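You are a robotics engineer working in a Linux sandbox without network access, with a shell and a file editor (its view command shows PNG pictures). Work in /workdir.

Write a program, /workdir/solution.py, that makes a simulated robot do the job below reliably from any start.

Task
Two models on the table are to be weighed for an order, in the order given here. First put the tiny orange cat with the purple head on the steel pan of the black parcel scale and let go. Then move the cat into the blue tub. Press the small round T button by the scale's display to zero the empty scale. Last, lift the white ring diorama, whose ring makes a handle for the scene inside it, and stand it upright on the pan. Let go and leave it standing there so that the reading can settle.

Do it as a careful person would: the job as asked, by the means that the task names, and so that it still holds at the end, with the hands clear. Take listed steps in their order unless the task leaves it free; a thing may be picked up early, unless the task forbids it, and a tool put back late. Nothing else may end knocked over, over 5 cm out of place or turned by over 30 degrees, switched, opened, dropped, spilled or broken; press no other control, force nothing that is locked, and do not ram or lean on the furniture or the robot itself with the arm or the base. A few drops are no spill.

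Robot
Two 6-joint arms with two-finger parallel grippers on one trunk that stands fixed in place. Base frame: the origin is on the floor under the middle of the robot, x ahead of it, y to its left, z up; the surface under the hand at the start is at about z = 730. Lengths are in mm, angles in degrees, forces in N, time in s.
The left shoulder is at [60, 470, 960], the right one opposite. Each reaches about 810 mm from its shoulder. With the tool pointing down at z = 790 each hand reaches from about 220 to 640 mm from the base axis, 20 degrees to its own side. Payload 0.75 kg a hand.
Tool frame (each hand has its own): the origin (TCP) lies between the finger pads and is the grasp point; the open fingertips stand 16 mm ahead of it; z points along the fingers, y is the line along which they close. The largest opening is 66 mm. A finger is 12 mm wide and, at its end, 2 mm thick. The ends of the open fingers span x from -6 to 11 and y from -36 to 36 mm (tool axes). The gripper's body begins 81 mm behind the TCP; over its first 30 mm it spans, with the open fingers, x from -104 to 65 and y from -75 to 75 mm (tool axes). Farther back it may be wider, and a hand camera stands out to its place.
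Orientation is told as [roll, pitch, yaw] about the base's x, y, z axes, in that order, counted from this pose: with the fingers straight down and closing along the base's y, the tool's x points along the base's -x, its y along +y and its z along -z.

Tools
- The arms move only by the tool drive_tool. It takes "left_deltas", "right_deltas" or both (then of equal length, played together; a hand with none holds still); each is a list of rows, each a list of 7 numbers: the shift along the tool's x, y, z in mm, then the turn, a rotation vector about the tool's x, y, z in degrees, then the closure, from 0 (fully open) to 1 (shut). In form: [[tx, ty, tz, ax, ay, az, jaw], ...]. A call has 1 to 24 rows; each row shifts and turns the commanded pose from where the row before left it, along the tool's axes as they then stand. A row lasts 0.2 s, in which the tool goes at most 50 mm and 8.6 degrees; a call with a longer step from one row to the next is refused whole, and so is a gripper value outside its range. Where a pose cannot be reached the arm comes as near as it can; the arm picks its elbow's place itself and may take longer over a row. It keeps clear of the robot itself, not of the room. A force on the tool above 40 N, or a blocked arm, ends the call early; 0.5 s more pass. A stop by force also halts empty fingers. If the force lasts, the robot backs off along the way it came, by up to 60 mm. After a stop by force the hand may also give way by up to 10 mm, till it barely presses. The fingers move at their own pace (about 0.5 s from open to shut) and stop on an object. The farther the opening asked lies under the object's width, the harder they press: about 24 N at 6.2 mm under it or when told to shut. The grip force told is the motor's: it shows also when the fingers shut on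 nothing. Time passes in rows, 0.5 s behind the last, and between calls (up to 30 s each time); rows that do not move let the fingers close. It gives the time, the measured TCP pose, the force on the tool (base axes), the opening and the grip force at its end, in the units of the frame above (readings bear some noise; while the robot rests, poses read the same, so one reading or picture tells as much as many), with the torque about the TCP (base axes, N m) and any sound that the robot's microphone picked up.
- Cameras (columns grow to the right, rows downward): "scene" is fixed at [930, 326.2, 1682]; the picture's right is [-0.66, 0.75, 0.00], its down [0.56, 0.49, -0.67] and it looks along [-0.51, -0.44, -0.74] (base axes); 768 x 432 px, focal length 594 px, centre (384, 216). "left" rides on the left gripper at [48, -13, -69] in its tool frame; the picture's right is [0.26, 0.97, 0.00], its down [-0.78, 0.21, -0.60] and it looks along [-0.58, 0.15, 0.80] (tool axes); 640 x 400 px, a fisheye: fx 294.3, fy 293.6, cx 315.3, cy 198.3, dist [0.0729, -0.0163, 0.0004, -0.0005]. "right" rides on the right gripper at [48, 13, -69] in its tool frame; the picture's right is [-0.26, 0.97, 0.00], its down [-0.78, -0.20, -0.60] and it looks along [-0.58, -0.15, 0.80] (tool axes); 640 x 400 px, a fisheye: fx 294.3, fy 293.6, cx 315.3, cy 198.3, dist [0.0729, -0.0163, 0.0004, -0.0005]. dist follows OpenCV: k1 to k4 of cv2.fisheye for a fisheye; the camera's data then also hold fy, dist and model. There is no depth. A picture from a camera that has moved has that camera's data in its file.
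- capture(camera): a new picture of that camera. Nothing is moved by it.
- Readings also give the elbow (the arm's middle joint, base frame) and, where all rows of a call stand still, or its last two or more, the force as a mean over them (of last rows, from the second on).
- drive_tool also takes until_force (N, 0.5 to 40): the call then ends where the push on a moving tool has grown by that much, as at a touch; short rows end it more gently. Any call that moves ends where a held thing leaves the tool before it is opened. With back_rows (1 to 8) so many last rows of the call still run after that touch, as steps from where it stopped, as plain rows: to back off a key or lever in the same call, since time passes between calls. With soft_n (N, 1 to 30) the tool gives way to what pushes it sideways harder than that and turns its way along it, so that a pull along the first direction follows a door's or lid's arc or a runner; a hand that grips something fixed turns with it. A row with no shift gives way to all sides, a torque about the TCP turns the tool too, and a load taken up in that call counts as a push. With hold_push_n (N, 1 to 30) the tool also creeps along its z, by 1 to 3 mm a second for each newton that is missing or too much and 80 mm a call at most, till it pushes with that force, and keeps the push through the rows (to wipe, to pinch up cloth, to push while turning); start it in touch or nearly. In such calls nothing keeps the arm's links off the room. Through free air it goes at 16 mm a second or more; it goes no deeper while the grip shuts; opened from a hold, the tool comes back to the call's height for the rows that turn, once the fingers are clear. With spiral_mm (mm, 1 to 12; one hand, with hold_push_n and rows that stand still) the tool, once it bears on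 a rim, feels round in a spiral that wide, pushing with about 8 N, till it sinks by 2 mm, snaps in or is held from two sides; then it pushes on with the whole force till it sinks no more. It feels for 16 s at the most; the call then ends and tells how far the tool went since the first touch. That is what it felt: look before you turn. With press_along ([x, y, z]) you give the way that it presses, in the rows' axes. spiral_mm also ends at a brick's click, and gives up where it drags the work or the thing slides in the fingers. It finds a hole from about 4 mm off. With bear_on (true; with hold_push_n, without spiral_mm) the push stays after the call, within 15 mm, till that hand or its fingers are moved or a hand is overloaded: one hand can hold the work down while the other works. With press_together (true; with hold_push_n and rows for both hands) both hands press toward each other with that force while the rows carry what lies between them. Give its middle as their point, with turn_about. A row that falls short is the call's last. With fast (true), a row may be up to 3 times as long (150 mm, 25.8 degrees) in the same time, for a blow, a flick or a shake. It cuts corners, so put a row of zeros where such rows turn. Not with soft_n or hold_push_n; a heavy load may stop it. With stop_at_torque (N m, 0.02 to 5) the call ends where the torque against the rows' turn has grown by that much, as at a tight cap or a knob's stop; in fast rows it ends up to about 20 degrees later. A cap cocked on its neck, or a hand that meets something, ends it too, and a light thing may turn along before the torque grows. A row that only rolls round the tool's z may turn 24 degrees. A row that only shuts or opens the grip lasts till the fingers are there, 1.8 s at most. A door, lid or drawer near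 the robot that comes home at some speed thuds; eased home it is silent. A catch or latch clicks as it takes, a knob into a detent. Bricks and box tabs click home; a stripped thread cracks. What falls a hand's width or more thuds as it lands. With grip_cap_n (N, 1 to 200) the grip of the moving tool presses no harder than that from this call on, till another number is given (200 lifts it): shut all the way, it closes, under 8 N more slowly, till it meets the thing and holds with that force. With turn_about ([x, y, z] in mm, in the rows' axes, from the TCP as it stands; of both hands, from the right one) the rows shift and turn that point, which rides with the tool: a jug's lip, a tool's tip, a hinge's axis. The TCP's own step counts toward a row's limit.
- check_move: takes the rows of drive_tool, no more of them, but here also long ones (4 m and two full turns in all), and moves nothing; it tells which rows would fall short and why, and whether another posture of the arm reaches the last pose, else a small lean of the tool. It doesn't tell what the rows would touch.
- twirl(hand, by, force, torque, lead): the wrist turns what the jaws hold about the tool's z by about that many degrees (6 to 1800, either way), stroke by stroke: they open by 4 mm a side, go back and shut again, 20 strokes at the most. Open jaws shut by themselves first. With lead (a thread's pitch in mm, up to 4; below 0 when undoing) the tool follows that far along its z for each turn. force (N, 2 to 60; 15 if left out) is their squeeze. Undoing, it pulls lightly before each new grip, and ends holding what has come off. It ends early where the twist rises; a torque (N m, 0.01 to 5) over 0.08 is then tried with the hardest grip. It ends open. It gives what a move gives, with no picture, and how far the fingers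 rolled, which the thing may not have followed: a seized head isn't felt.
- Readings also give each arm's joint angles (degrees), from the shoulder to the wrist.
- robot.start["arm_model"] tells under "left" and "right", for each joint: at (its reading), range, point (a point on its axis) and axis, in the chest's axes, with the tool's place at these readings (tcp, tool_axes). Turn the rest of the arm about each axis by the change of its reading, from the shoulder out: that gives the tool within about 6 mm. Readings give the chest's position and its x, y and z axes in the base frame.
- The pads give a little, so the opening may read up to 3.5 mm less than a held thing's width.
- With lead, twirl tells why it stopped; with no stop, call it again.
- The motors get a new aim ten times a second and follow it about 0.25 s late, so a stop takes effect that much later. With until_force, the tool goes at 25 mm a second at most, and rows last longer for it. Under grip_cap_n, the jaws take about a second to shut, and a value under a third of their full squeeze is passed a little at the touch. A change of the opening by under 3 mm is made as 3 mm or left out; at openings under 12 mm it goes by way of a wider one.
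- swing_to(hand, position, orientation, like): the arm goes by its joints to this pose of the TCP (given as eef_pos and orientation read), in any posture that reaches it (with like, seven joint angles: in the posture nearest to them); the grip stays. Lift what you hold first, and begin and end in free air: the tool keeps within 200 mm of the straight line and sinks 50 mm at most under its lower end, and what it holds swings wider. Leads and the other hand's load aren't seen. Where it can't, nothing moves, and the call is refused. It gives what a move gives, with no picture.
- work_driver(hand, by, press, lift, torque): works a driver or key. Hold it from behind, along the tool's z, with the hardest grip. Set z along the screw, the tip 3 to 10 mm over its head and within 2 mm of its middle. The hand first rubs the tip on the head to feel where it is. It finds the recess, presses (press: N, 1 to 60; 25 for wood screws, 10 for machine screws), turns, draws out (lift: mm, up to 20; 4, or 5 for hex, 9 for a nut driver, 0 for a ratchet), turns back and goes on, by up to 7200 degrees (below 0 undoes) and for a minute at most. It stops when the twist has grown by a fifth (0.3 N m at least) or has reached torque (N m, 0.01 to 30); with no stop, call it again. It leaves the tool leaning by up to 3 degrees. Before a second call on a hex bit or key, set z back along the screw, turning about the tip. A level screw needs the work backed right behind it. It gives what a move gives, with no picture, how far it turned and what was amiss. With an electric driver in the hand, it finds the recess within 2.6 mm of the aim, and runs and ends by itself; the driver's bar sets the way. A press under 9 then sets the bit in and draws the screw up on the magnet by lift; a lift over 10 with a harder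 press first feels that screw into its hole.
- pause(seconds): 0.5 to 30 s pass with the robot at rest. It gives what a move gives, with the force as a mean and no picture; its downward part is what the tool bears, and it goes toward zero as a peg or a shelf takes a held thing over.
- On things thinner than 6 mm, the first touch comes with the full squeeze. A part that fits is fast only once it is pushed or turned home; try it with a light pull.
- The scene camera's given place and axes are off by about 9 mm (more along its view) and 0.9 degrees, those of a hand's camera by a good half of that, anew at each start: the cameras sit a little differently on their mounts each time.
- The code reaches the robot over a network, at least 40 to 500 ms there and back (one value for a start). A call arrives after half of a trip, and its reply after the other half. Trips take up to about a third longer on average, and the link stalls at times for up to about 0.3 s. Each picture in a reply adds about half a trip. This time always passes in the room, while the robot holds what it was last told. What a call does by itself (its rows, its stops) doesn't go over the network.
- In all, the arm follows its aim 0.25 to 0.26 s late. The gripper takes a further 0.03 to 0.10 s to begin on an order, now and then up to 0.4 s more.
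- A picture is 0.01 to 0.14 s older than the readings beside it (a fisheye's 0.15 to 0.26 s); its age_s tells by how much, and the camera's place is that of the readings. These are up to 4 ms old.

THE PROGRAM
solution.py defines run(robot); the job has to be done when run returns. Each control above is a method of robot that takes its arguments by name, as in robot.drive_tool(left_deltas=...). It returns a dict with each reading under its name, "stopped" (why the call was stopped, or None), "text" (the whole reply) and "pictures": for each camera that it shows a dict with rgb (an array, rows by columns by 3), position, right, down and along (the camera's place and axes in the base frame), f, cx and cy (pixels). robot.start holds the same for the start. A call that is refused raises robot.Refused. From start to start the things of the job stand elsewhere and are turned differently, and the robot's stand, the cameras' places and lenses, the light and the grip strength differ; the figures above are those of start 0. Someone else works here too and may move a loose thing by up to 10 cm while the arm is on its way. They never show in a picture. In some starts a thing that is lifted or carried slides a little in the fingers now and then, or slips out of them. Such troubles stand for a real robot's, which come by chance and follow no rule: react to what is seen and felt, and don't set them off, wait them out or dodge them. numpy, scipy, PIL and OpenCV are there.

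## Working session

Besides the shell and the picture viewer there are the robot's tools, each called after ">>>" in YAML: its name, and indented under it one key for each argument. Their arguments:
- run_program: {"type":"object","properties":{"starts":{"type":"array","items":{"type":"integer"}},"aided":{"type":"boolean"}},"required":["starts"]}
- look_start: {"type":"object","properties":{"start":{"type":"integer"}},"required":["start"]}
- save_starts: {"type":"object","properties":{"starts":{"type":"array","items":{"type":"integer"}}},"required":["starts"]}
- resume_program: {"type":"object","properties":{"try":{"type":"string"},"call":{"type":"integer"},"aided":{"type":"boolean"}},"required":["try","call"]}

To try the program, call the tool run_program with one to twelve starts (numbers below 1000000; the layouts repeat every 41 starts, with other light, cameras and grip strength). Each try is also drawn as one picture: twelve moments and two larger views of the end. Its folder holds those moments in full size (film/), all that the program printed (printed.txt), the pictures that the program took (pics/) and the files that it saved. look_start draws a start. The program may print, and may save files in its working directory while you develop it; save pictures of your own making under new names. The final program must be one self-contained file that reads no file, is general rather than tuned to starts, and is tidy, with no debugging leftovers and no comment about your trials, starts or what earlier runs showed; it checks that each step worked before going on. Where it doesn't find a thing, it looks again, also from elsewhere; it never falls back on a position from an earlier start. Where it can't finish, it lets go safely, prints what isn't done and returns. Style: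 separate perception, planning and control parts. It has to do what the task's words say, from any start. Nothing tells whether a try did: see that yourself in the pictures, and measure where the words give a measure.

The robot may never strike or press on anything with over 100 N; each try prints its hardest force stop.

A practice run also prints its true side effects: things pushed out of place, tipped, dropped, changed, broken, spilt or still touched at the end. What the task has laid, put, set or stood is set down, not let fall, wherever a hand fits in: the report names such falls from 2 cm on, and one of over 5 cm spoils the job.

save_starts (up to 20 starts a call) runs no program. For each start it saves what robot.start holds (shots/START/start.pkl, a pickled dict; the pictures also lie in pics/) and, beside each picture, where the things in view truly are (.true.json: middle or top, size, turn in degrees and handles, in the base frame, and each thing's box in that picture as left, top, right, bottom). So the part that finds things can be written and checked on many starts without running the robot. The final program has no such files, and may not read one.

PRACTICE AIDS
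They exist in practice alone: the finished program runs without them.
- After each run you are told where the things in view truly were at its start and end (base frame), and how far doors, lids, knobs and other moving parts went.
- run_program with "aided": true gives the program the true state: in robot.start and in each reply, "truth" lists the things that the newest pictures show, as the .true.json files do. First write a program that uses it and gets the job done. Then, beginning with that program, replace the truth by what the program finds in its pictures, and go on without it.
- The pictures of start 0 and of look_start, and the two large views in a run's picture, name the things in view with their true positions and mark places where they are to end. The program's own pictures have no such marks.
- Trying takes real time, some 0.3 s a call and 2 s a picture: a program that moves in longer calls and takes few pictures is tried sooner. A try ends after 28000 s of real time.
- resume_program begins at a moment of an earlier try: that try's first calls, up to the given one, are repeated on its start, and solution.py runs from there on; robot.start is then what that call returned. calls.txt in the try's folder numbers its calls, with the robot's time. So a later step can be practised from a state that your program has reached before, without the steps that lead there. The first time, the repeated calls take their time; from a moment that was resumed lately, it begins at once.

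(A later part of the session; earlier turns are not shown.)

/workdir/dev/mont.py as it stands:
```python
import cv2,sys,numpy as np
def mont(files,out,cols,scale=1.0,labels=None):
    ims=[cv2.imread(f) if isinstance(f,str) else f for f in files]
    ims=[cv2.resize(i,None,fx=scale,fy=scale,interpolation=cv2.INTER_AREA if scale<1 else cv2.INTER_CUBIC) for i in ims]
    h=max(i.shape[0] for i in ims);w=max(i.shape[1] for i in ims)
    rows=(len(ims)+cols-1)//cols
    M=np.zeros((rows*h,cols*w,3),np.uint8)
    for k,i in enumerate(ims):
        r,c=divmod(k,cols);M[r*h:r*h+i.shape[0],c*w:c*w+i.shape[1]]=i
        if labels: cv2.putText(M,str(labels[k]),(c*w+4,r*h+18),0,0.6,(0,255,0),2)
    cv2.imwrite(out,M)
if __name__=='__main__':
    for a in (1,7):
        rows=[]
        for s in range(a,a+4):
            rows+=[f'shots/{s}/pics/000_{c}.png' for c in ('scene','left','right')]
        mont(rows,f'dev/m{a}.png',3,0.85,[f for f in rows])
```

View /workdir/dev/m1.png

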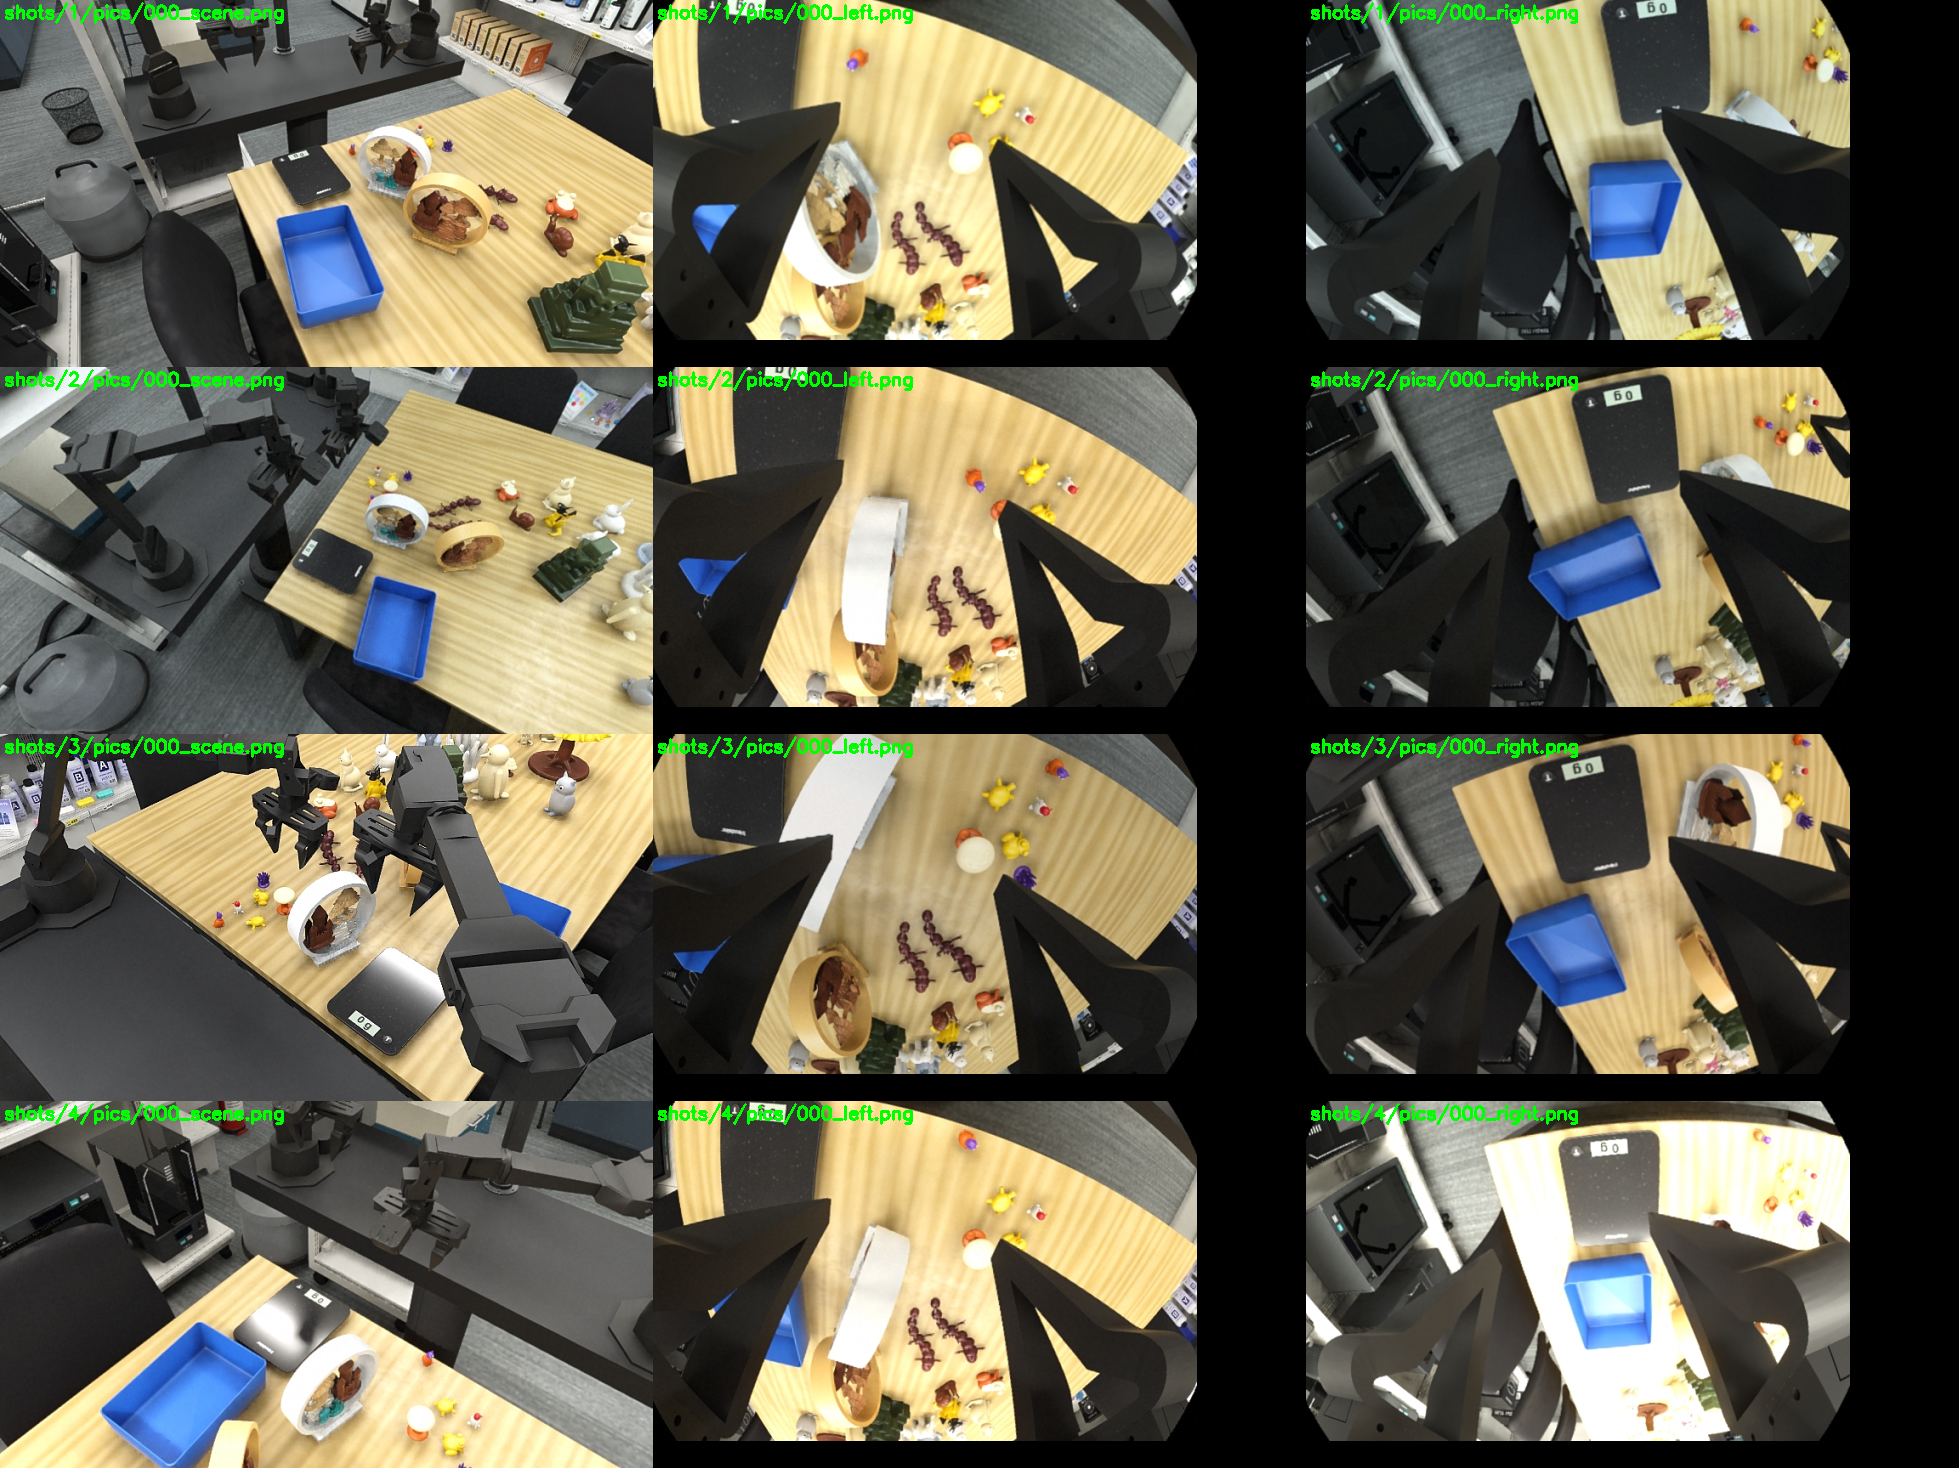

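View /workdir/dev/m7.png

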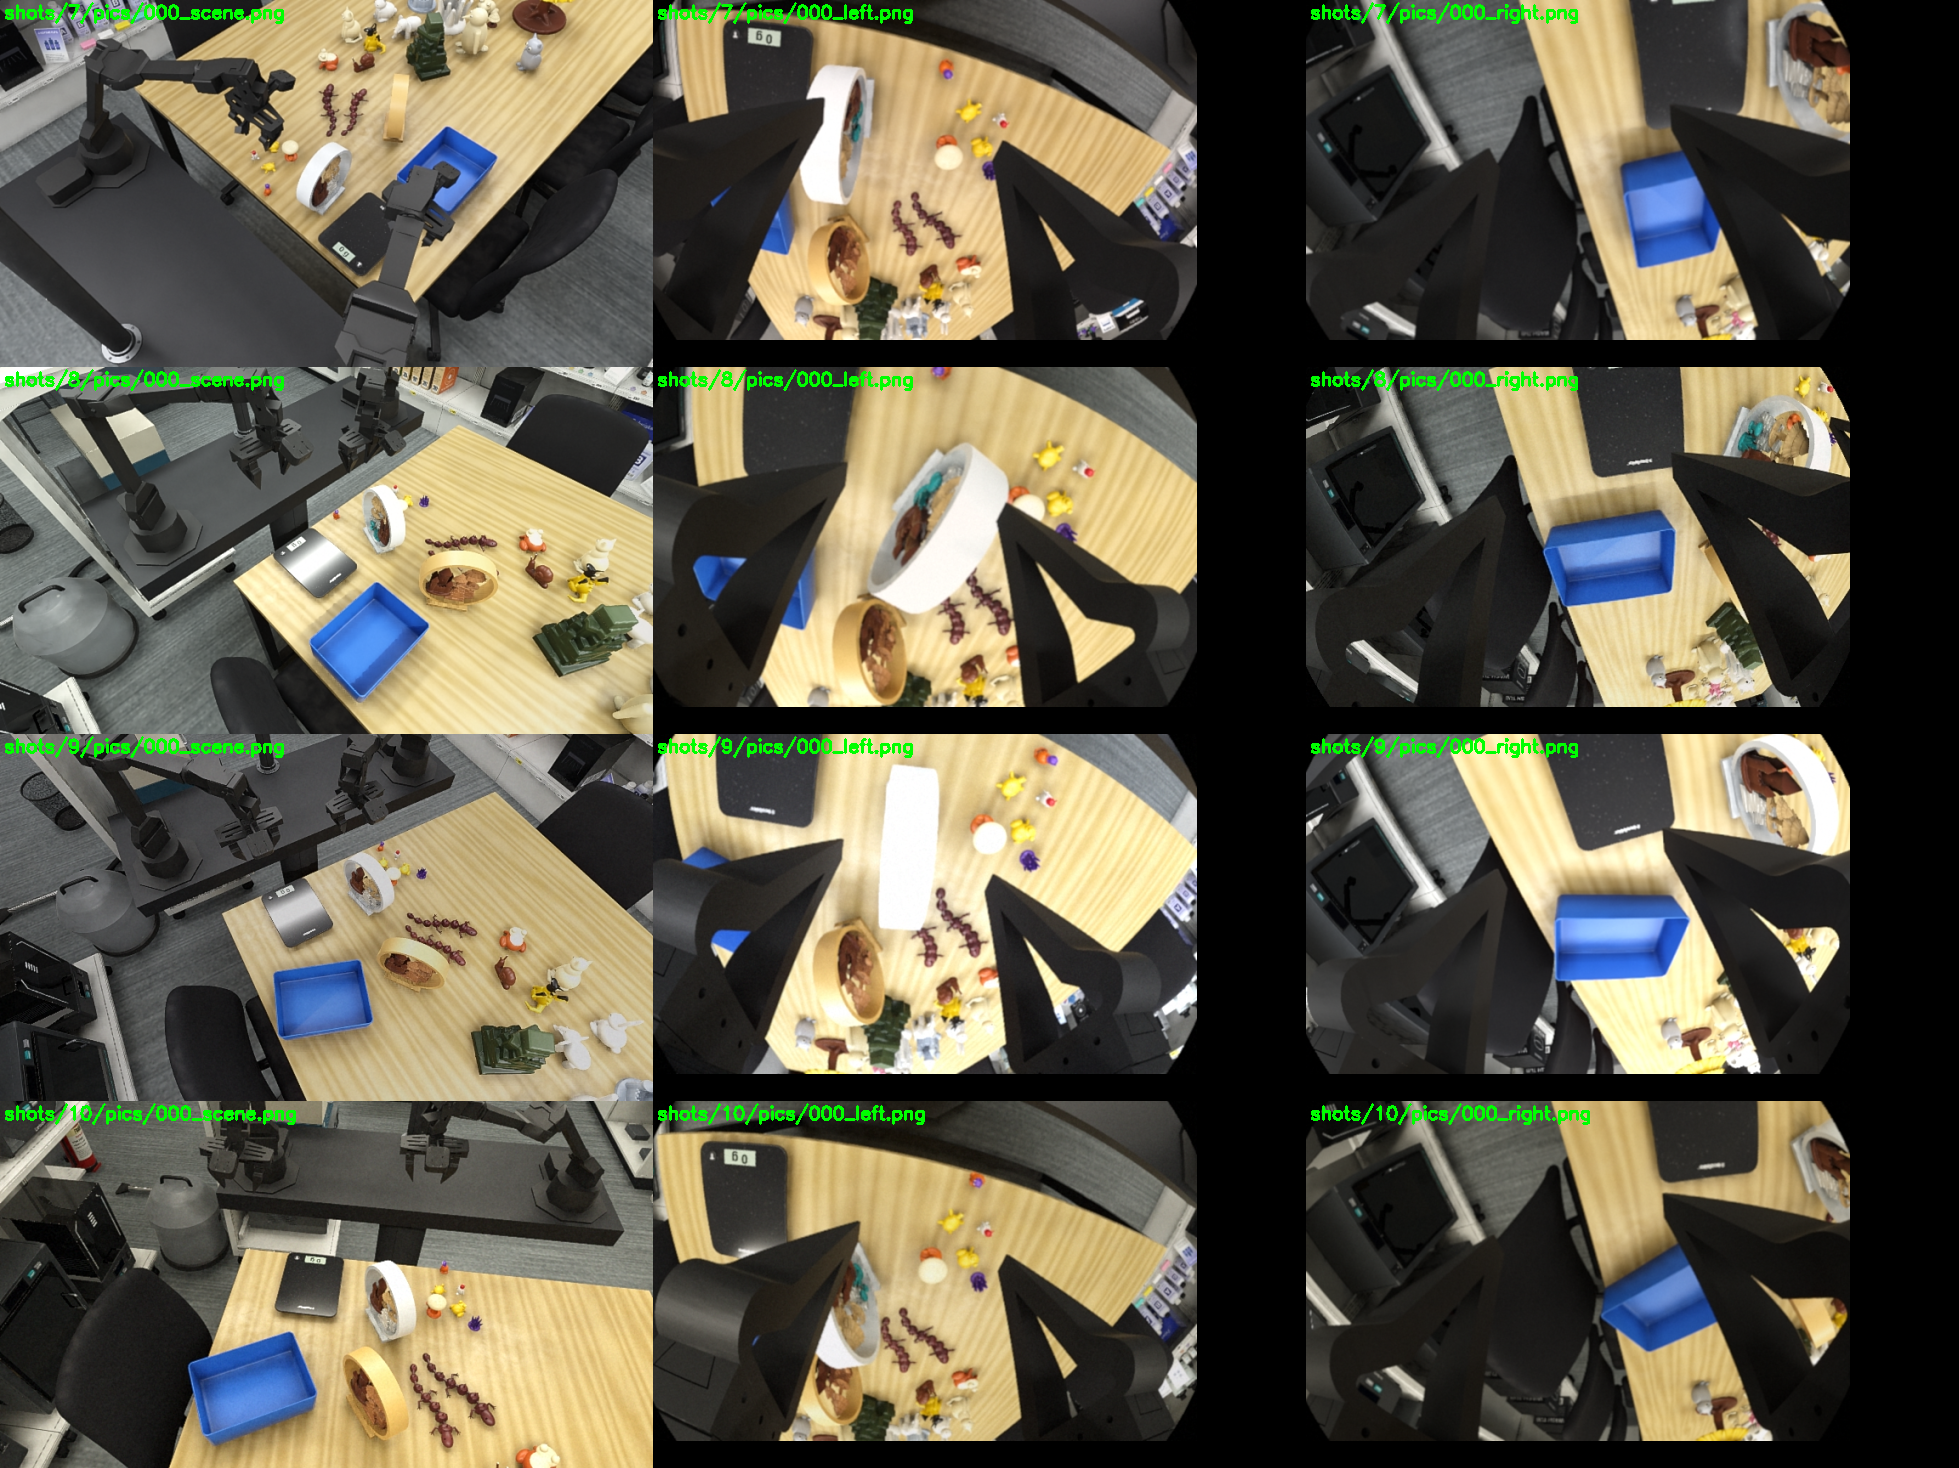

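```bash
cd /workdir; cat > dev/crop.py <<'E'
import cv2,json,sys
sys.path.insert(0,'dev')
from mont import mont
def crops(name,starts,cam,size,out,cols,pad=1.3):
    ims=[];lab=[]
    for s in starts:
        for t in json.load(open(f'shots/{s}/pics/000_{cam}.true.json'))['things']:
            if t['name']==name and 'box' in t:
                l,tp,r,b=t['box'];im=cv2.imread(f'shots/{s}/pics/000_{cam}.png')
                h=int(max(r-l,b-tp)*pad/2)+2;cx,cy=(l+r)//2,(tp+b)//2
                im=cv2.copyMakeBorder(im,200,200,200,200,cv2.BORDER_CONSTANT)
                c=im[cy+200-h:cy+200+h,cx+200-h:cx+200+h]
                ims.append(cv2.resize(c,(size,size),interpolation=cv2.INTER_CUBIC));lab.append(f"{s} y{t.get('yaw')}")
    mont(ims,out,cols,1,lab)
if __name__=='__main__':
    crops('ring diorama',[1,3,4,12,13,14,17,19,23,27,30,36],'scene',400,'dev/a.png',4,1.1)
    crops('model cat',range(32),'left',160,'dev/b.png',8,1.6)
E
python3 dev/crop.py; python3 -c "
import json
for c in ('scene',):
  for t in json.load(open('shots/1/pics/000_%s.true.json'%c))['things']: print(t)
"
```

```text
{'name': 'model cat', 'centre': [378.0, -3.0, 750.0], 'size': [24.0, 24.0, 40.0], 'yaw': 83.0, 'tilt': 0, 'foot_top_z': [730.0, 770.0], 'box': [410, 169, 419, 183]}
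{'name': 'parcel scale pan', 'top': [438.0, -170.0, 748.0], 'size': [146.0, 140.0], 'yaw': -90.0}
{'name': 'sorting tub', 'centre': [736.0, -272.0, 770.0], 'size': [180.0, 250.0, 80.0], 'yaw': 79.0, 'tilt': 0, 'foot_top_z': [730.0, 810.0], 'box': [325, 241, 452, 387]}
{'name': 'parcel scale tare button', 'centre': [334.0, -225.0, 749.0], 'handles': [[334.0, -225.0, 751.0]], 'moves': 'slides', 'axis': [0.0, 0.0, -1.0], 'now': -0.0, 'shut_open': [0.0, 2.0], 'box': [328, 186, 335, 191]}
{'name': 'ring diorama', 'centre': [566.0, 12.0, 829.0], 'size': [190.0, 64.0, 198.0], 'yaw': 39.0, 'tilt': 0, 'foot_top_z': [730.0, 928.0], 'box': [421, 148, 508, 237]}
{'name': 'model mushroom', 'centre': [465.0, 173.0, 761.0], 'size': [51.0, 50.0, 61.0], 'yaw': -105.0, 'tilt': 0, 'foot_top_z': [730.0, 791.0], 'box': [478, 160, 500, 185]}
{'name': 'model turtle', 'centre': [386.0, 192.0, 738.0], 'size': [37.0, 43.0, 16.0], 'yaw': -121.0, 'tilt': 0, 'foot_top_z': [730.0, 746.0]}
{'name': 'model penguin', 'centre': [385.0, 250.0, 747.0], 'size': [28.0, 25.0, 34.0], 'yaw': -144.0, 'tilt': 0, 'foot_top_z': [730.0, 764.0], 'box': [488, 147, 498, 160]}
{'name': 'model frog', 'centre': [450.0, 240.0, 745.0], 'size': [43.0, 39.0, 30.0], 'yaw': -142.0, 'tilt': 0, 'foot_top_z': [730.0, 760.0], 'box': [500, 159, 512, 175]}
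{'name': 'parcel scale', 'centre': [420.0, -170.0, 739.0], 'size': [170.0, 220.0, 18.0], 'yaw': -90.0, 'tilt': 0, 'foot_top_z': [730.0, 748.0], 'box': [320, 171, 413, 242]}
{'name': 'model crystal', 'centre': [495.0, 279.0, 751.0], 'size': [34.0, 31.0, 42.0], 'yaw': -139.0, 'tilt': 0, 'foot_top_z': [730.0, 772.0], 'box': [520, 164, 534, 179]}
{'name': 'first jointed lizard sixth link', 'centre': [610.0, 152.0, 735.0], 'moves': 'turns', 'axis': [0.0, 0.0, 1.0], 'pivot': [625.0, 156.0, 730.0], 'now': -14.0, 'shut_open': [-30.0, 30.0]}
{'name': 'second jointed lizard sixth link', 'centre': [645.0, 120.0, 735.0], 'moves': 'turns', 'axis': [0.0, 0.0, 1.0], 'pivot': [659.0, 119.0, 730.0], 'now': -14.0, 'shut_open': [-30.0, 30.0], 'box': [512, 224, 519, 232]}
{'name': 'first jointed lizard fifth link', 'centre': [638.0, 164.0, 736.0], 'moves': 'turns', 'axis': [0.0, 0.0, 1.0], 'pivot': [650.0, 171.0, 730.0], 'now': -22.0, 'shut_open': [-30.0, 30.0]}
{'name': 'second jointed lizard fifth link', 'centre': [672.0, 121.0, 735.0], 'moves': 'turns', 'axis': [0.0, 0.0, 1.0], 'pivot': [686.0, 124.0, 730.0], 'now': -22.0, 'shut_open': [-30.0, 30.0], 'box': [517, 230, 529, 239]}
{'name': 'first jointed lizard fourth link', 'centre': [660.0, 183.0, 736.0], 'moves': 'turns', 'axis': [0.0, 0.0, 1.0], 'pivot': [669.0, 195.0, 730.0], 'now': -16.0, 'shut_open': [-30.0, 30.0]}
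```

View /workdir/dev/a.png

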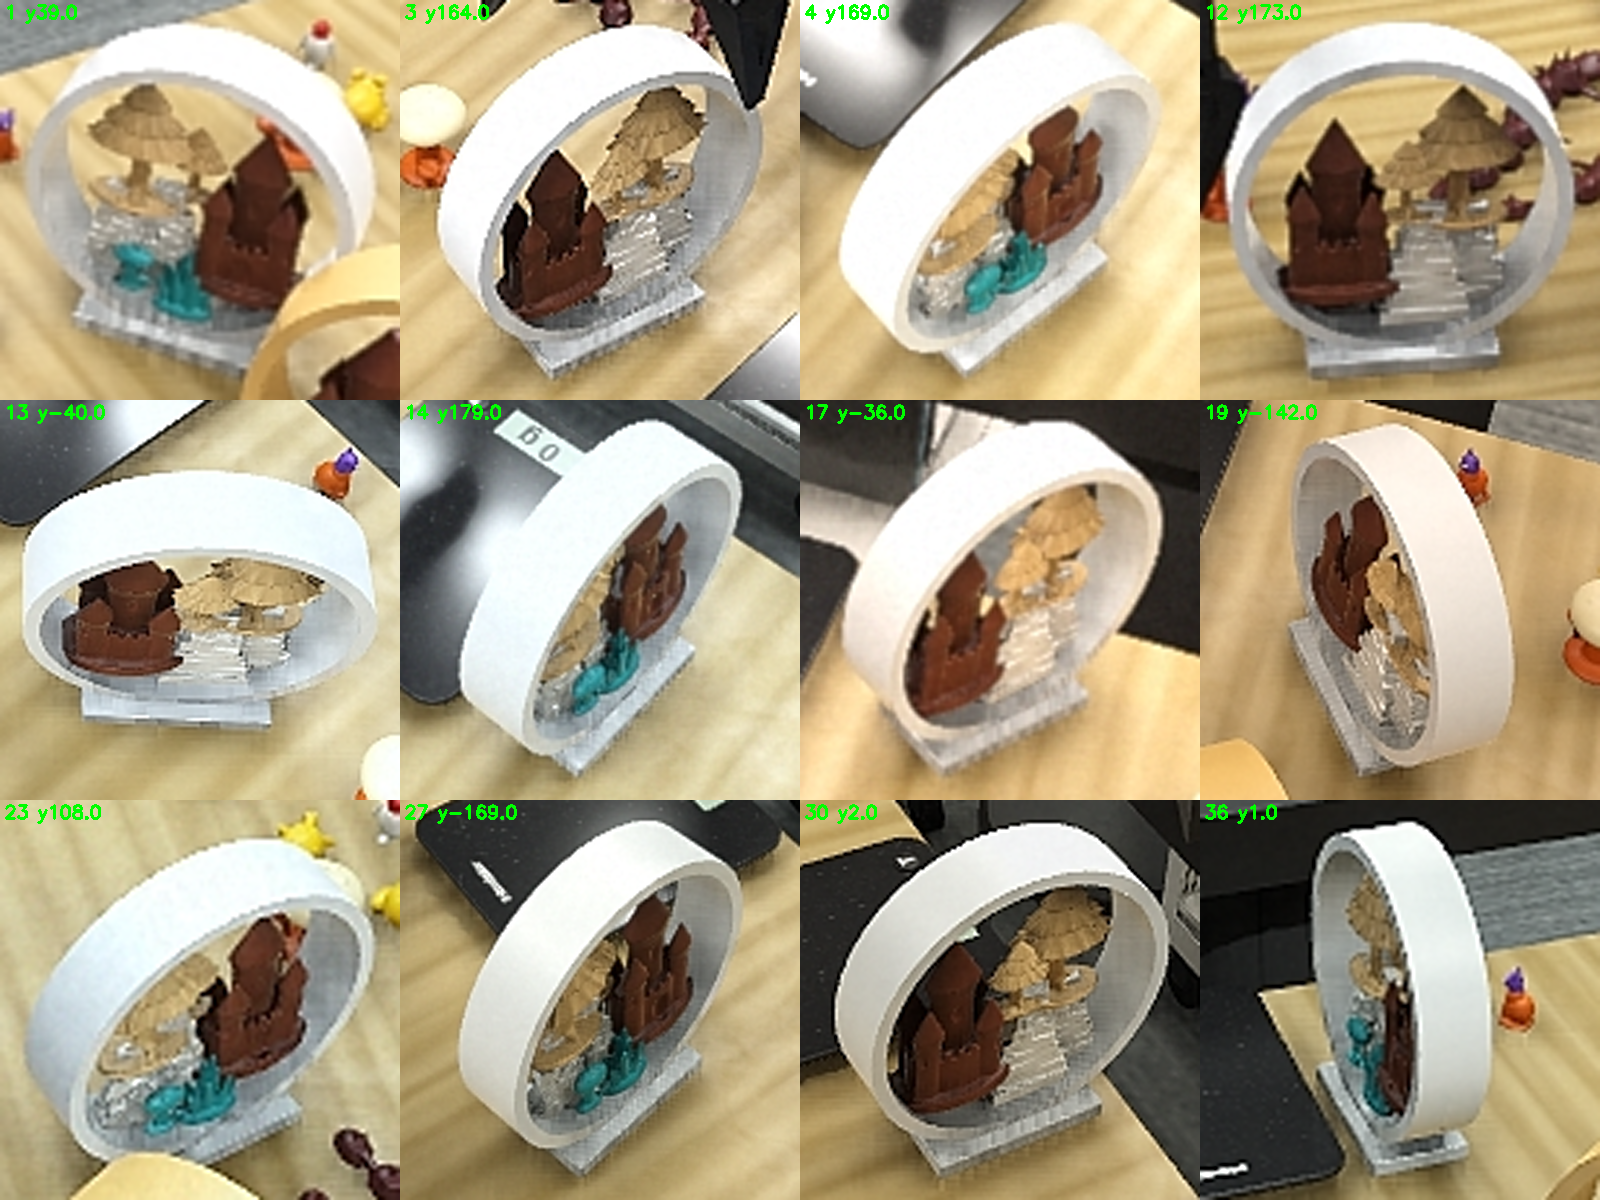

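View /workdir/dev/b.png

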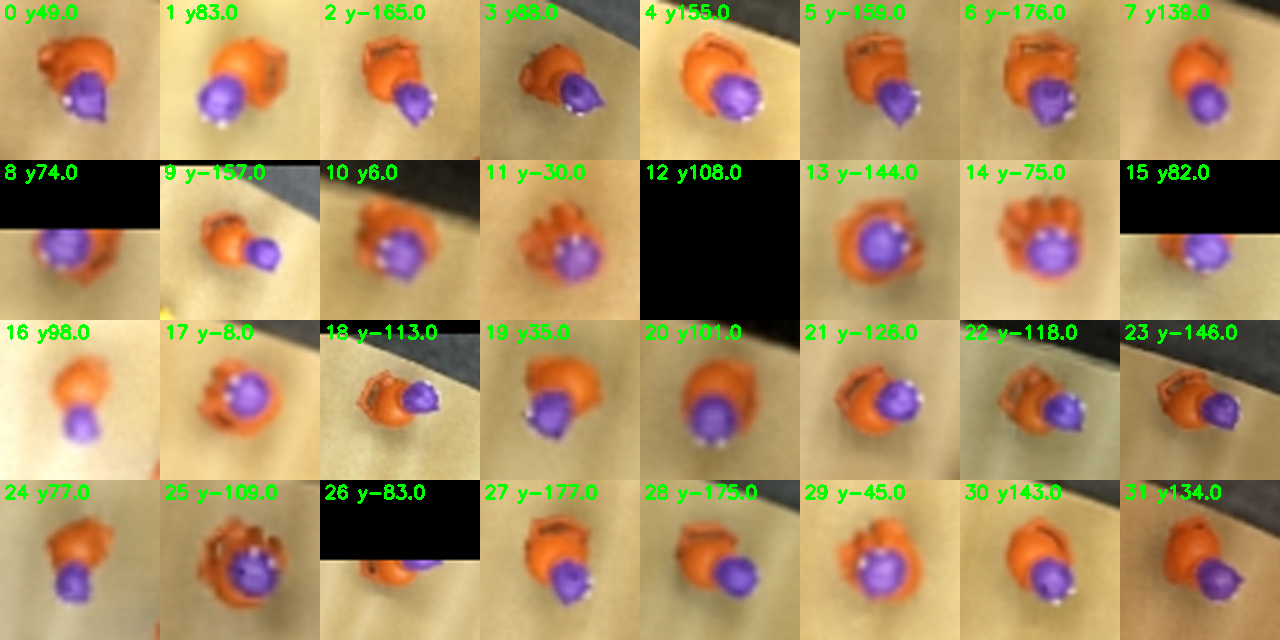

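```bash
cd /workdir; cat > dev/geo.py <<'E'
import numpy as np,pickle,json,cv2
from scipy.spatial.transform import Rotation as Rot
R0=np.diag([-1.,1,-1])
def tool_R(o): return Rot.from_euler('xyz',o,degrees=True).as_matrix()@R0
def cam_R(p):
    R=np.stack([p['right'],p['down'],p['along']],1).astype(float)
    u,_,v=np.linalg.svd(R);return u@v
def proj(p,X,R=None,t=None):
    R=cam_R(p) if R is None else R;t=np.array(p['position']) if t is None else t
    c=(np.atleast_2d(X)-t)@R
    if p.get('model')=='fisheye':
        r=np.hypot(c[:,0],c[:,1])+1e-9;th=np.arctan2(r,c[:,2]);k=p['dist']
        d=th*(1+k[0]*th**2+k[1]*th**4+k[2]*th**6+k[3]*th**8)
        return np.stack([p['f']*d*c[:,0]/r+p['cx'],p['fy']*d*c[:,1]/r+p['cy']],1)
    return np.stack([p['f']*c[:,0]/c[:,2]+p['cx'],p['f']*c[:,1]/c[:,2]+p['cy']],1)
def load(s):
    st=pickle.load(open(f'/workdir/shots/{s}/start.pkl','rb'))
    T={c:{t['name']:t for t in json.load(open(f'/workdir/shots/{s}/pics/000_{c}.true.json'))['things']} for c in ('scene','left','right')}
    return st,T
E
cat > dev/c1.py <<'E'
import sys;sys.path.insert(0,'dev')
from geo import *
np.set_printoptions(precision=1,suppress=True,linewidth=200)
for s in list(range(0,14))+[41,42,43]:
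    st,T=load(s)
    for h in ('left','right'):
        p=st['pictures'][h];R=tool_R(st[h+'_orientation']);t=np.array(st[h+'_eef_pos'])
        print(s,h,(p['position']-t)@R,np.round(R.T@p['along'],3).tolist(),np.round(R.T@p['right'],3).tolist(),p['f'],p['cx'],p['cy'],p['rgb'].shape,p['dist'].tolist())
        e=[]
        for n,th in T[h].items():
            if 'box' in th and (n.startswith('model') or 'button' in n):
                b=th['box'];e.append(np.array([(b[0]+b[2])/2,(b[1]+b[3])/2])-proj(p,th['centre'])[0])
        print('      ',[tuple(np.round(x).astype(int).tolist()) for x in e])
E
python3 dev/c1.py
```

```text
0 left [ 48.3 -12.3 -68.2] [-0.577, 0.153, 0.802] [0.256, 0.967, -0.001] 294.3 315.3 198.3 (400, 640, 3) [0.0729, -0.0163, 0.0004, -0.0005]
       [(-11, 1), (-6, -1), (-10, 2), (-6, 2), (-7, 1), (-8, -1), (-9, 0)]
0 right [ 48.5  14.6 -69.5] [-0.577, -0.152, 0.802] [-0.257, 0.966, -0.001] 294.3 315.3 198.3 (400, 640, 3) [0.0729, -0.0163, 0.0004, -0.0005]
       [(10, 18), (17, -4), (9, 16), (-4, 14), (10, 17), (8, 12), (9, 16)]
1 left [ 48.8 -12.1 -68.5] [-0.576, 0.153, 0.803] [0.255, 0.967, -0.001] 294.3 315.3 198.3 (400, 640, 3) [0.0729, -0.0163, 0.0004, -0.0005]
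       [(-13, 1), (-6, -4), (-15, 3), (-21, 5), (-20, 4), (-20, -2)]
1 right [ 48.4  14.5 -69. ] [-0.577, -0.153, 0.802] [-0.257, 0.966, -0.0] 294.3 315.3 198.3 (400, 640, 3) [0.0729, -0.0163, 0.0004, -0.0005]
       [(-8, -5), (-5, -6), (-6, -4), (-7, -4), (-5, -3), (-6, -7), (-7, -5)]
2 left [ 48.5 -12.1 -68.3] [-0.577, 0.153, 0.802] [0.257, 0.966, 0.0] 294.3 315.3 198.3 (400, 640, 3) [0.0729, -0.0163, 0.0004, -0.0005]
       [(13, -2), (17, -7), (1, -1), (9, 1), (9, 1), (9, -3)]
2 right [ 48.6  14.7 -69.3] [-0.577, -0.153, 0.802] [-0.255, 0.967, 0.0] 294.3 315.3 198.3 (400, 640, 3) [0.0729, -0.0163, 0.0004, -0.0005]
       [(-7, -2), (-5, 1), (-7, 0), (-10, -1), (-9, -2), (-9, -3), (-10, -3)]
3 left [ 48.6 -11.9 -68.2] [-0.578, 0.153, 0.801] [0.256, 0.967, -0.0] 294.3 315.3 198.3 (400, 640, 3) [0.0729, -0.0163, 0.0004, -0.0005]
       [(-7, -7), (-8, -1), (1, -4), (-5, -5), (-3, -7), (-3, -8), (-2, -10)]
3 right [ 48.9  14.8 -69.1] [-0.578, -0.153, 0.802] [-0.256, 0.967, -0.001] 294.3 315.3 198.3 (400, 640, 3) [0.0729, -0.0163, 0.0004, -0.0005]
       [(-10, 9), (-5, 9), (7, 11), (-10, 9), (-9, 8), (-8, 6), (-9, 6)]
4 left [ 48.5 -12.  -68. ] [-0.577, 0.151, 0.803] [0.255, 0.967, 0.001] 294.3 315.3 198.3 (400, 640, 3) [0.0729, -0.0163, 0.0004, -0.0005]
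       [(-3, 8), (4, 4), (1, 7), (-3, 7), (-3, 6), (-2, 2)]
4 right [ 48.4  14.6 -69.3] [-0.577, -0.155, 0.802] [-0.258, 0.966, 0.001] 294.3 315.3 198.3 (400, 640, 3) [0.0729, -0.0163, 0.0004, -0.0005]
       [(15, 11), (9, -18), (2, 14), (7, 16), (8, 19), (3, 17), (-1, 18)]
5 left [ 48.6 -12.3 -68.4] [-0.575, 0.153, 0.804] [0.257, 0.966, -0.0] 294.3 315.3 198.3 (400, 640, 3) [0.0729, -0.0163, 0.0004, -0.0005]
       [(-9, -9), (-18, -7), (-11, -9), (-5, -6), (-8, -10), (-7, -10), (-10, -9)]
5 right [ 48.6  14.5 -69. ] [-0.575, -0.151, 0.804] [-0.255, 0.967, -0.0] 294.3 315.3 198.3 (400, 640, 3) [0.0729, -0.0163, 0.0004, -0.0005]
       [(-1, 17), (-3, -11), (-3, 23), (-5, 17), (-3, 25), (-7, 20), (-11, 22)]
6 left [ 48.6 -11.9 -68.4] [-0.577, 0.151, 0.803] [0.255, 0.967, 0.002] 294.3 315.3 198.3 (400, 640, 3) [0.0729, -0.0163, 0.0004, -0.0005]
       [(5, -4), (0, -10), (3, 1), (5, 2), (5, 1), (4, 0), (3, 1)]
6 right [ 48.6  14.7 -69.1] [-0.576, -0.153, 0.803] [-0.257, 0.966, 0.001] 294.3 315.3 198.3 (400, 640, 3) [0.0729, -0.0163, 0.0004, -0.0005]
       [(31, 7), (29, -15), (27, 15), (18, 10), (20, 16), (30, 11)]
7 left [ 48.9 -12.1 -68.1] [-0.578, 0.155, 0.801] [0.259, 0.966, -0.001] 294.3 315.3 198.3 (400, 640, 3) [0.0729, -0.0163, 0.0004, -0.0005]
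       [(-5, -8), (-7, -10), (-7, -7), (-3, -6), (-5, -7), (-5, -8), (-7, -8)]
7 right [ 48.4  14.4 -69.3] [-0.578, -0.15, 0.802] [-0.254, 0.967, -0.002] 294.3 315.3 198.3 (400, 640, 3) [0.0729, -0.0163, 0.0004, -0.0005]
       [(-3, -3), (2, -10), (-5, 7), (-2, -3), (-7, -5), (-8, 0)]
8 left [ 48.5 -12.2 -68.1] [-0.577, 0.154, 0.802] [0.254, 0.967, -0.003] 294.3 315.3 198.3 (400, 640, 3) [0.0729, -0.0163, 0.0004, -0.0005]
       [(16, 25), (31, 17), (16, 13), (9, 20), (11, 16), (9, 17), (11, 14)]
8 right [ 48.7  14.6 -69.1] [-0.577, -0.152, 0.803] [-0.257, 0.966, -0.001] 294.3 315.3 198.3 (400, 640, 3) [0.0729, -0.0163, 0.0004, -0.0005]
       [(10, 7), (12, -6), (-1, 8), (6, 12), (6, 8), (7, 13), (8, 14)]
9 left [ 48.5 -12.2 -68.2] [-0.576, 0.153, 0.803] [0.256, 0.967, -0.001] 294.3 315.3 198.3 (400, 640, 3) [0.0729, -0.0163, 0.0004, -0.0005]
       [(-8, -13), (-6, -16), (-5, -15), (-10, -14), (-10, -18), (-10, -15), (-11, -19)]
9 right [ 48.6  14.8 -69.3] [-0.575, -0.153, 0.804] [-0.256, 0.967, 0.0] 294.3 315.3 198.3 (400, 640, 3) [0.0729, -0.0163, 0.0004, -0.0005]
       [(-20, -21), (-16, -3), (-26, -20), (-19, -20), (-12, -27), (-18, -23), (-9, -25)]
10 left [ 43.4 -10.5 -61.1] [-0.575, 0.153, 0.803] [0.257, 0.966, -0.0] 294.3 315.3 198.3 (400, 640, 3) [0.0729, -0.0163, 0.0004, -0.0005]
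       [(-15, 7), (0, 19), (-12, 8), (-5, 6), (-12, 4), (-9, 2), (-9, 1)]
10 right [ 48.6  14.7 -69.2] [-0.577, -0.153, 0.803] [-0.255, 0.967, 0.001] 294.3 315.3 198.3 (400, 640, 3) [0.0729, -0.0163, 0.0004, -0.0005]
       [(37, -21)]
11 left [ 48.5 -12.2 -68.3] [-0.576, 0.152, 0.804] [0.257, 0.966, 0.001] 294.3 315.3 198.3 (400, 640, 3) [0.0729, -0.0163, 0.0004, -0.0005]
       [(-9, -23), (-14, -24), (-7, -17), (-11, -17), (-9, -16), (-10, -19)]
11 right [ 48.6  14.7 -68.9] [-0.576, -0.152, 0.803] [-0.255, 0.967, 0.001] 294.3 315.3 198.3 (400, 640, 3) [0.0729, -0.0163, 0.0004, -0.0005]
       [(-9, 12), (1, 17), (-5, 9), (-8, 7)]
12 left [ 48.4 -12.1 -68.1] [-0.577, 0.153, 0.802] [0.255, 0.967, -0.001] 294.3 315.3 198.3 (400, 640, 3) [0.0729, -0.0163, 0.0004, -0.0005]
       [(-21, -27), (-28, 0), (1, -32), (-9, -36), (-2, -39), (-5, -41), (1, -38)]
12 right [ 48.5  14.7 -68.9] [-0.576, -0.153, 0.803] [-0.257, 0.966, 0.0] 294.3 315.3 198.3 (400, 640, 3) [0.0729, -0.0163, 0.0004, -0.0005]
       [(16, 6), (15, -16), (7, 15), (12, 15), (8, 13), (3, 17)]
13 left [ 49.  -12.1 -68.4] [-0.578, 0.154, 0.802] [0.257, 0.966, -0.001] 294.3 315.3 198.3 (400, 640, 3) [0.0729, -0.0163, 0.0004, -0.0005]
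       [(0, 12), (1, 5), (-6, 15), (-10, 16), (-9, 15), (-9, 13), (-16, 13)]
13 right [ 48.6  14.8 -69.3] [-0.578, -0.151, 0.802] [-0.255, 0.967, -0.001] 294.3 315.3 198.3 (400, 640, 3) [0.0729, -0.0163, 0.0004, -0.0005]
       [(1, -17), (2, -7), (5, -19), (1, -20), (2, -22), (3, -22), (4, -23)]
41 left [ 48.4 -12.2 -68. ] [-0.578, 0.154, 0.801] [0.256, 0.967, -0.001] 294.3 315.3 198.3 (400, 640, 3) [0.0729, -0.0163, 0.0004, -0.0005]
       [(-7, 5), (4, 0), (0, 5), (-5, 6), (-4, 4), (-4, 1), (-8, 1)]
41 right [ 49.2  14.8 -68.8] [-0.578, -0.153, 0.801] [-0.256, 0.967, -0.001] 294.3 315.3 198.3 (400, 640, 3) [0.0729, -0.0163, 0.0004, -0.0005]
       [(9, 6), (12, -11), (23, 0), (9, 6), (10, 7), (9, 6), (6, 6)]
42 left [ 48.6 -12.  -68.2] [-0.577, 0.152, 0.803] [0.254, 0.967, 0.0] 294.3 315.3 198.3 (400, 640, 3) [0.0729, -0.0163, 0.0004, -0.0005]
       [(-18, -7), (-14, -14), (-19, 0), (-20, 0), (-18, 0)]
42 right [ 48.5  14.8 -69.4] [-0.577, -0.154, 0.802] [-0.257, 0.966, 0.001] 294.3 315.3 198.3 (400, 640, 3) [0.0729, -0.0163, 0.0004, -0.0005]
       [(-3, -7), (-4, -10), (-2, -3), (-3, -4), (-2, -4), (-3, -7), (-4, -5)]
43 left [ 48.5 -11.9 -68.4] [-0.577, 0.154, 0.802] [0.257, 0.967, -0.001] 294.3 315.3 198.3 (400, 640, 3) [0.0729, -0.0163, 0.0004, -0.0005]
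       [(9, 0), (12, -10), (5, 1), (6, 2), (8, 3), (6, -1)]
43 right [ 48.6  14.6 -69.1] [-0.576, -0.152, 0.803] [-0.257, 0.966, -0.002] 294.3 315.3 198.3 (400, 640, 3) [0.0729, -0.0163, 0.0004, -0.0005]
       [(-13, -3), (-11, -1), (-13, -4), (-15, -3), (-14, -3), (-15, -7), (-15, -5)]
```

```bash
cd /workdir; cat > solution.py <<'E'
import numpy as np,pickle
from scipy.spatial.transform import Rotation as Rot
R0=np.diag([-1.,1,-1])
def tool_R(o): return Rot.from_euler('xyz',o,degrees=True).as_matrix()@R0
def run(robot):
    log=[]
    print([a for a in dir(robot) if not a.startswith('_')])
    st={'r':robot.start}
    cmd={h:(np.array(robot.start[h+'_eef_pos']),tool_R(robot.start[h+'_orientation'])) for h in ('left','right')}
    def show(r,h,tag):
        p,R=cmd[h]
        print(tag,'t',r['time_s'],'pos',r[h+'_eef_pos'],'err',np.round(r[h+'_eef_pos']-p,1),'rot',np.round(Rot.from_matrix(tool_R(r[h+'_orientation'])@R.T).as_rotvec(degrees=True),1),'F',r[h+'_wrist_force'],r[h+'_grip_width'],r['stopped'],list(r.get('pictures',{})))
    def go(h,p,o,jaw=0):
        p0,Ra=cmd[h];Rb=tool_R(o);p=np.array(p,float)
        rv=Rot.from_matrix(Ra.T@Rb).as_rotvec(degrees=True)
        n=int(max(1,np.ceil(np.linalg.norm(p-p0)/30),np.ceil(np.linalg.norm(rv)/7)))
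        rows=[];R=Ra
        for i in range(n):
            rows.append([*(R.T@(p-p0)/n),*(rv/n),jaw]);R=R@Rot.from_rotvec(rv/n,degrees=True).as_matrix()
        rows=[[float(x) for x in r] for r in rows]
        r=robot.drive_tool(**{h+'_deltas':rows});cmd[h]=(p,Rb);show(r,h,'go');st['r']=r;return r
    def cap(c):
        r=robot.capture(camera=c);log.append((c,{k:v for k,v in st['r'].items() if k!='pictures'},r));return r
    h='right'
    r=robot.drive_tool(right_deltas=[[0,0,0,0,0,0,0]]);print(r['text']);show(r,h,'zero')
    r=robot.drive_tool(right_deltas=[[0,0,0,0,0,0,0]]);show(r,h,'zero')
    print(robot.check_move(right_deltas=[[-500,0,0,0,0,0,0]])['text'])
    r=go(h,[360,-230,900],[0,15,0]);print(r['text'])
    r=robot.drive_tool(right_deltas=[[0,0,0,0,0,0,0]]);show(r,h,'zero')
    r=robot.drive_tool(right_deltas=[[0,0,0,0,0,0,0]]);show(r,h,'zero')
    r=robot.pause(seconds=1);show(r,h,'pause');st['r']=r
    print(cap(h)['text'])
    for p,o in [([360,-230,850],[0,15,0]),([360,-280,850],[0,15,0]),([360,-230,850],[0,15,0]),([360,-180,850],[0,15,0]),([360,-230,850],[0,15,0]),([360,-230,900],[0,15,0]),
                ([310,-230,900],[0,0,0]),([400,-230,900],[0,30,0]),([380,-260,880],[0,15,45]),([400,-260,880],[0,15,90]),([380,-260,880],[0,15,45]),([380,-230,880],[0,15,-45]),
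                ([330,-300,880],[15,0,0]),([330,-260,880],[0,-15,30]),([334,-275,830],[0,0,0]),([334,-275,790],[0,0,0])]:
        go(h,p,o);cap(h)
    for j in (0.5,1):
        go(h,[334,-275,790],[0,0,0],j);go(h,[334,-275,790],[0,0,0],j);cap(h)
    cap('scene')
    go(h,[370,-300,1050],[0,0,0])
    h='left'
    for p,o in [([300,100,950],[0,0,0]),([329,164,850],[0,0,0]),([329,164,800],[0,0,0]),([329,164,800],[0,0,-50]),([329,164,800],[0,-30,-50])]:
        go(h,p,o);cap(h)
    cap('scene')
    pickle.dump(log,open('log.pkl','wb'))
E
```

```text
(no output)
```

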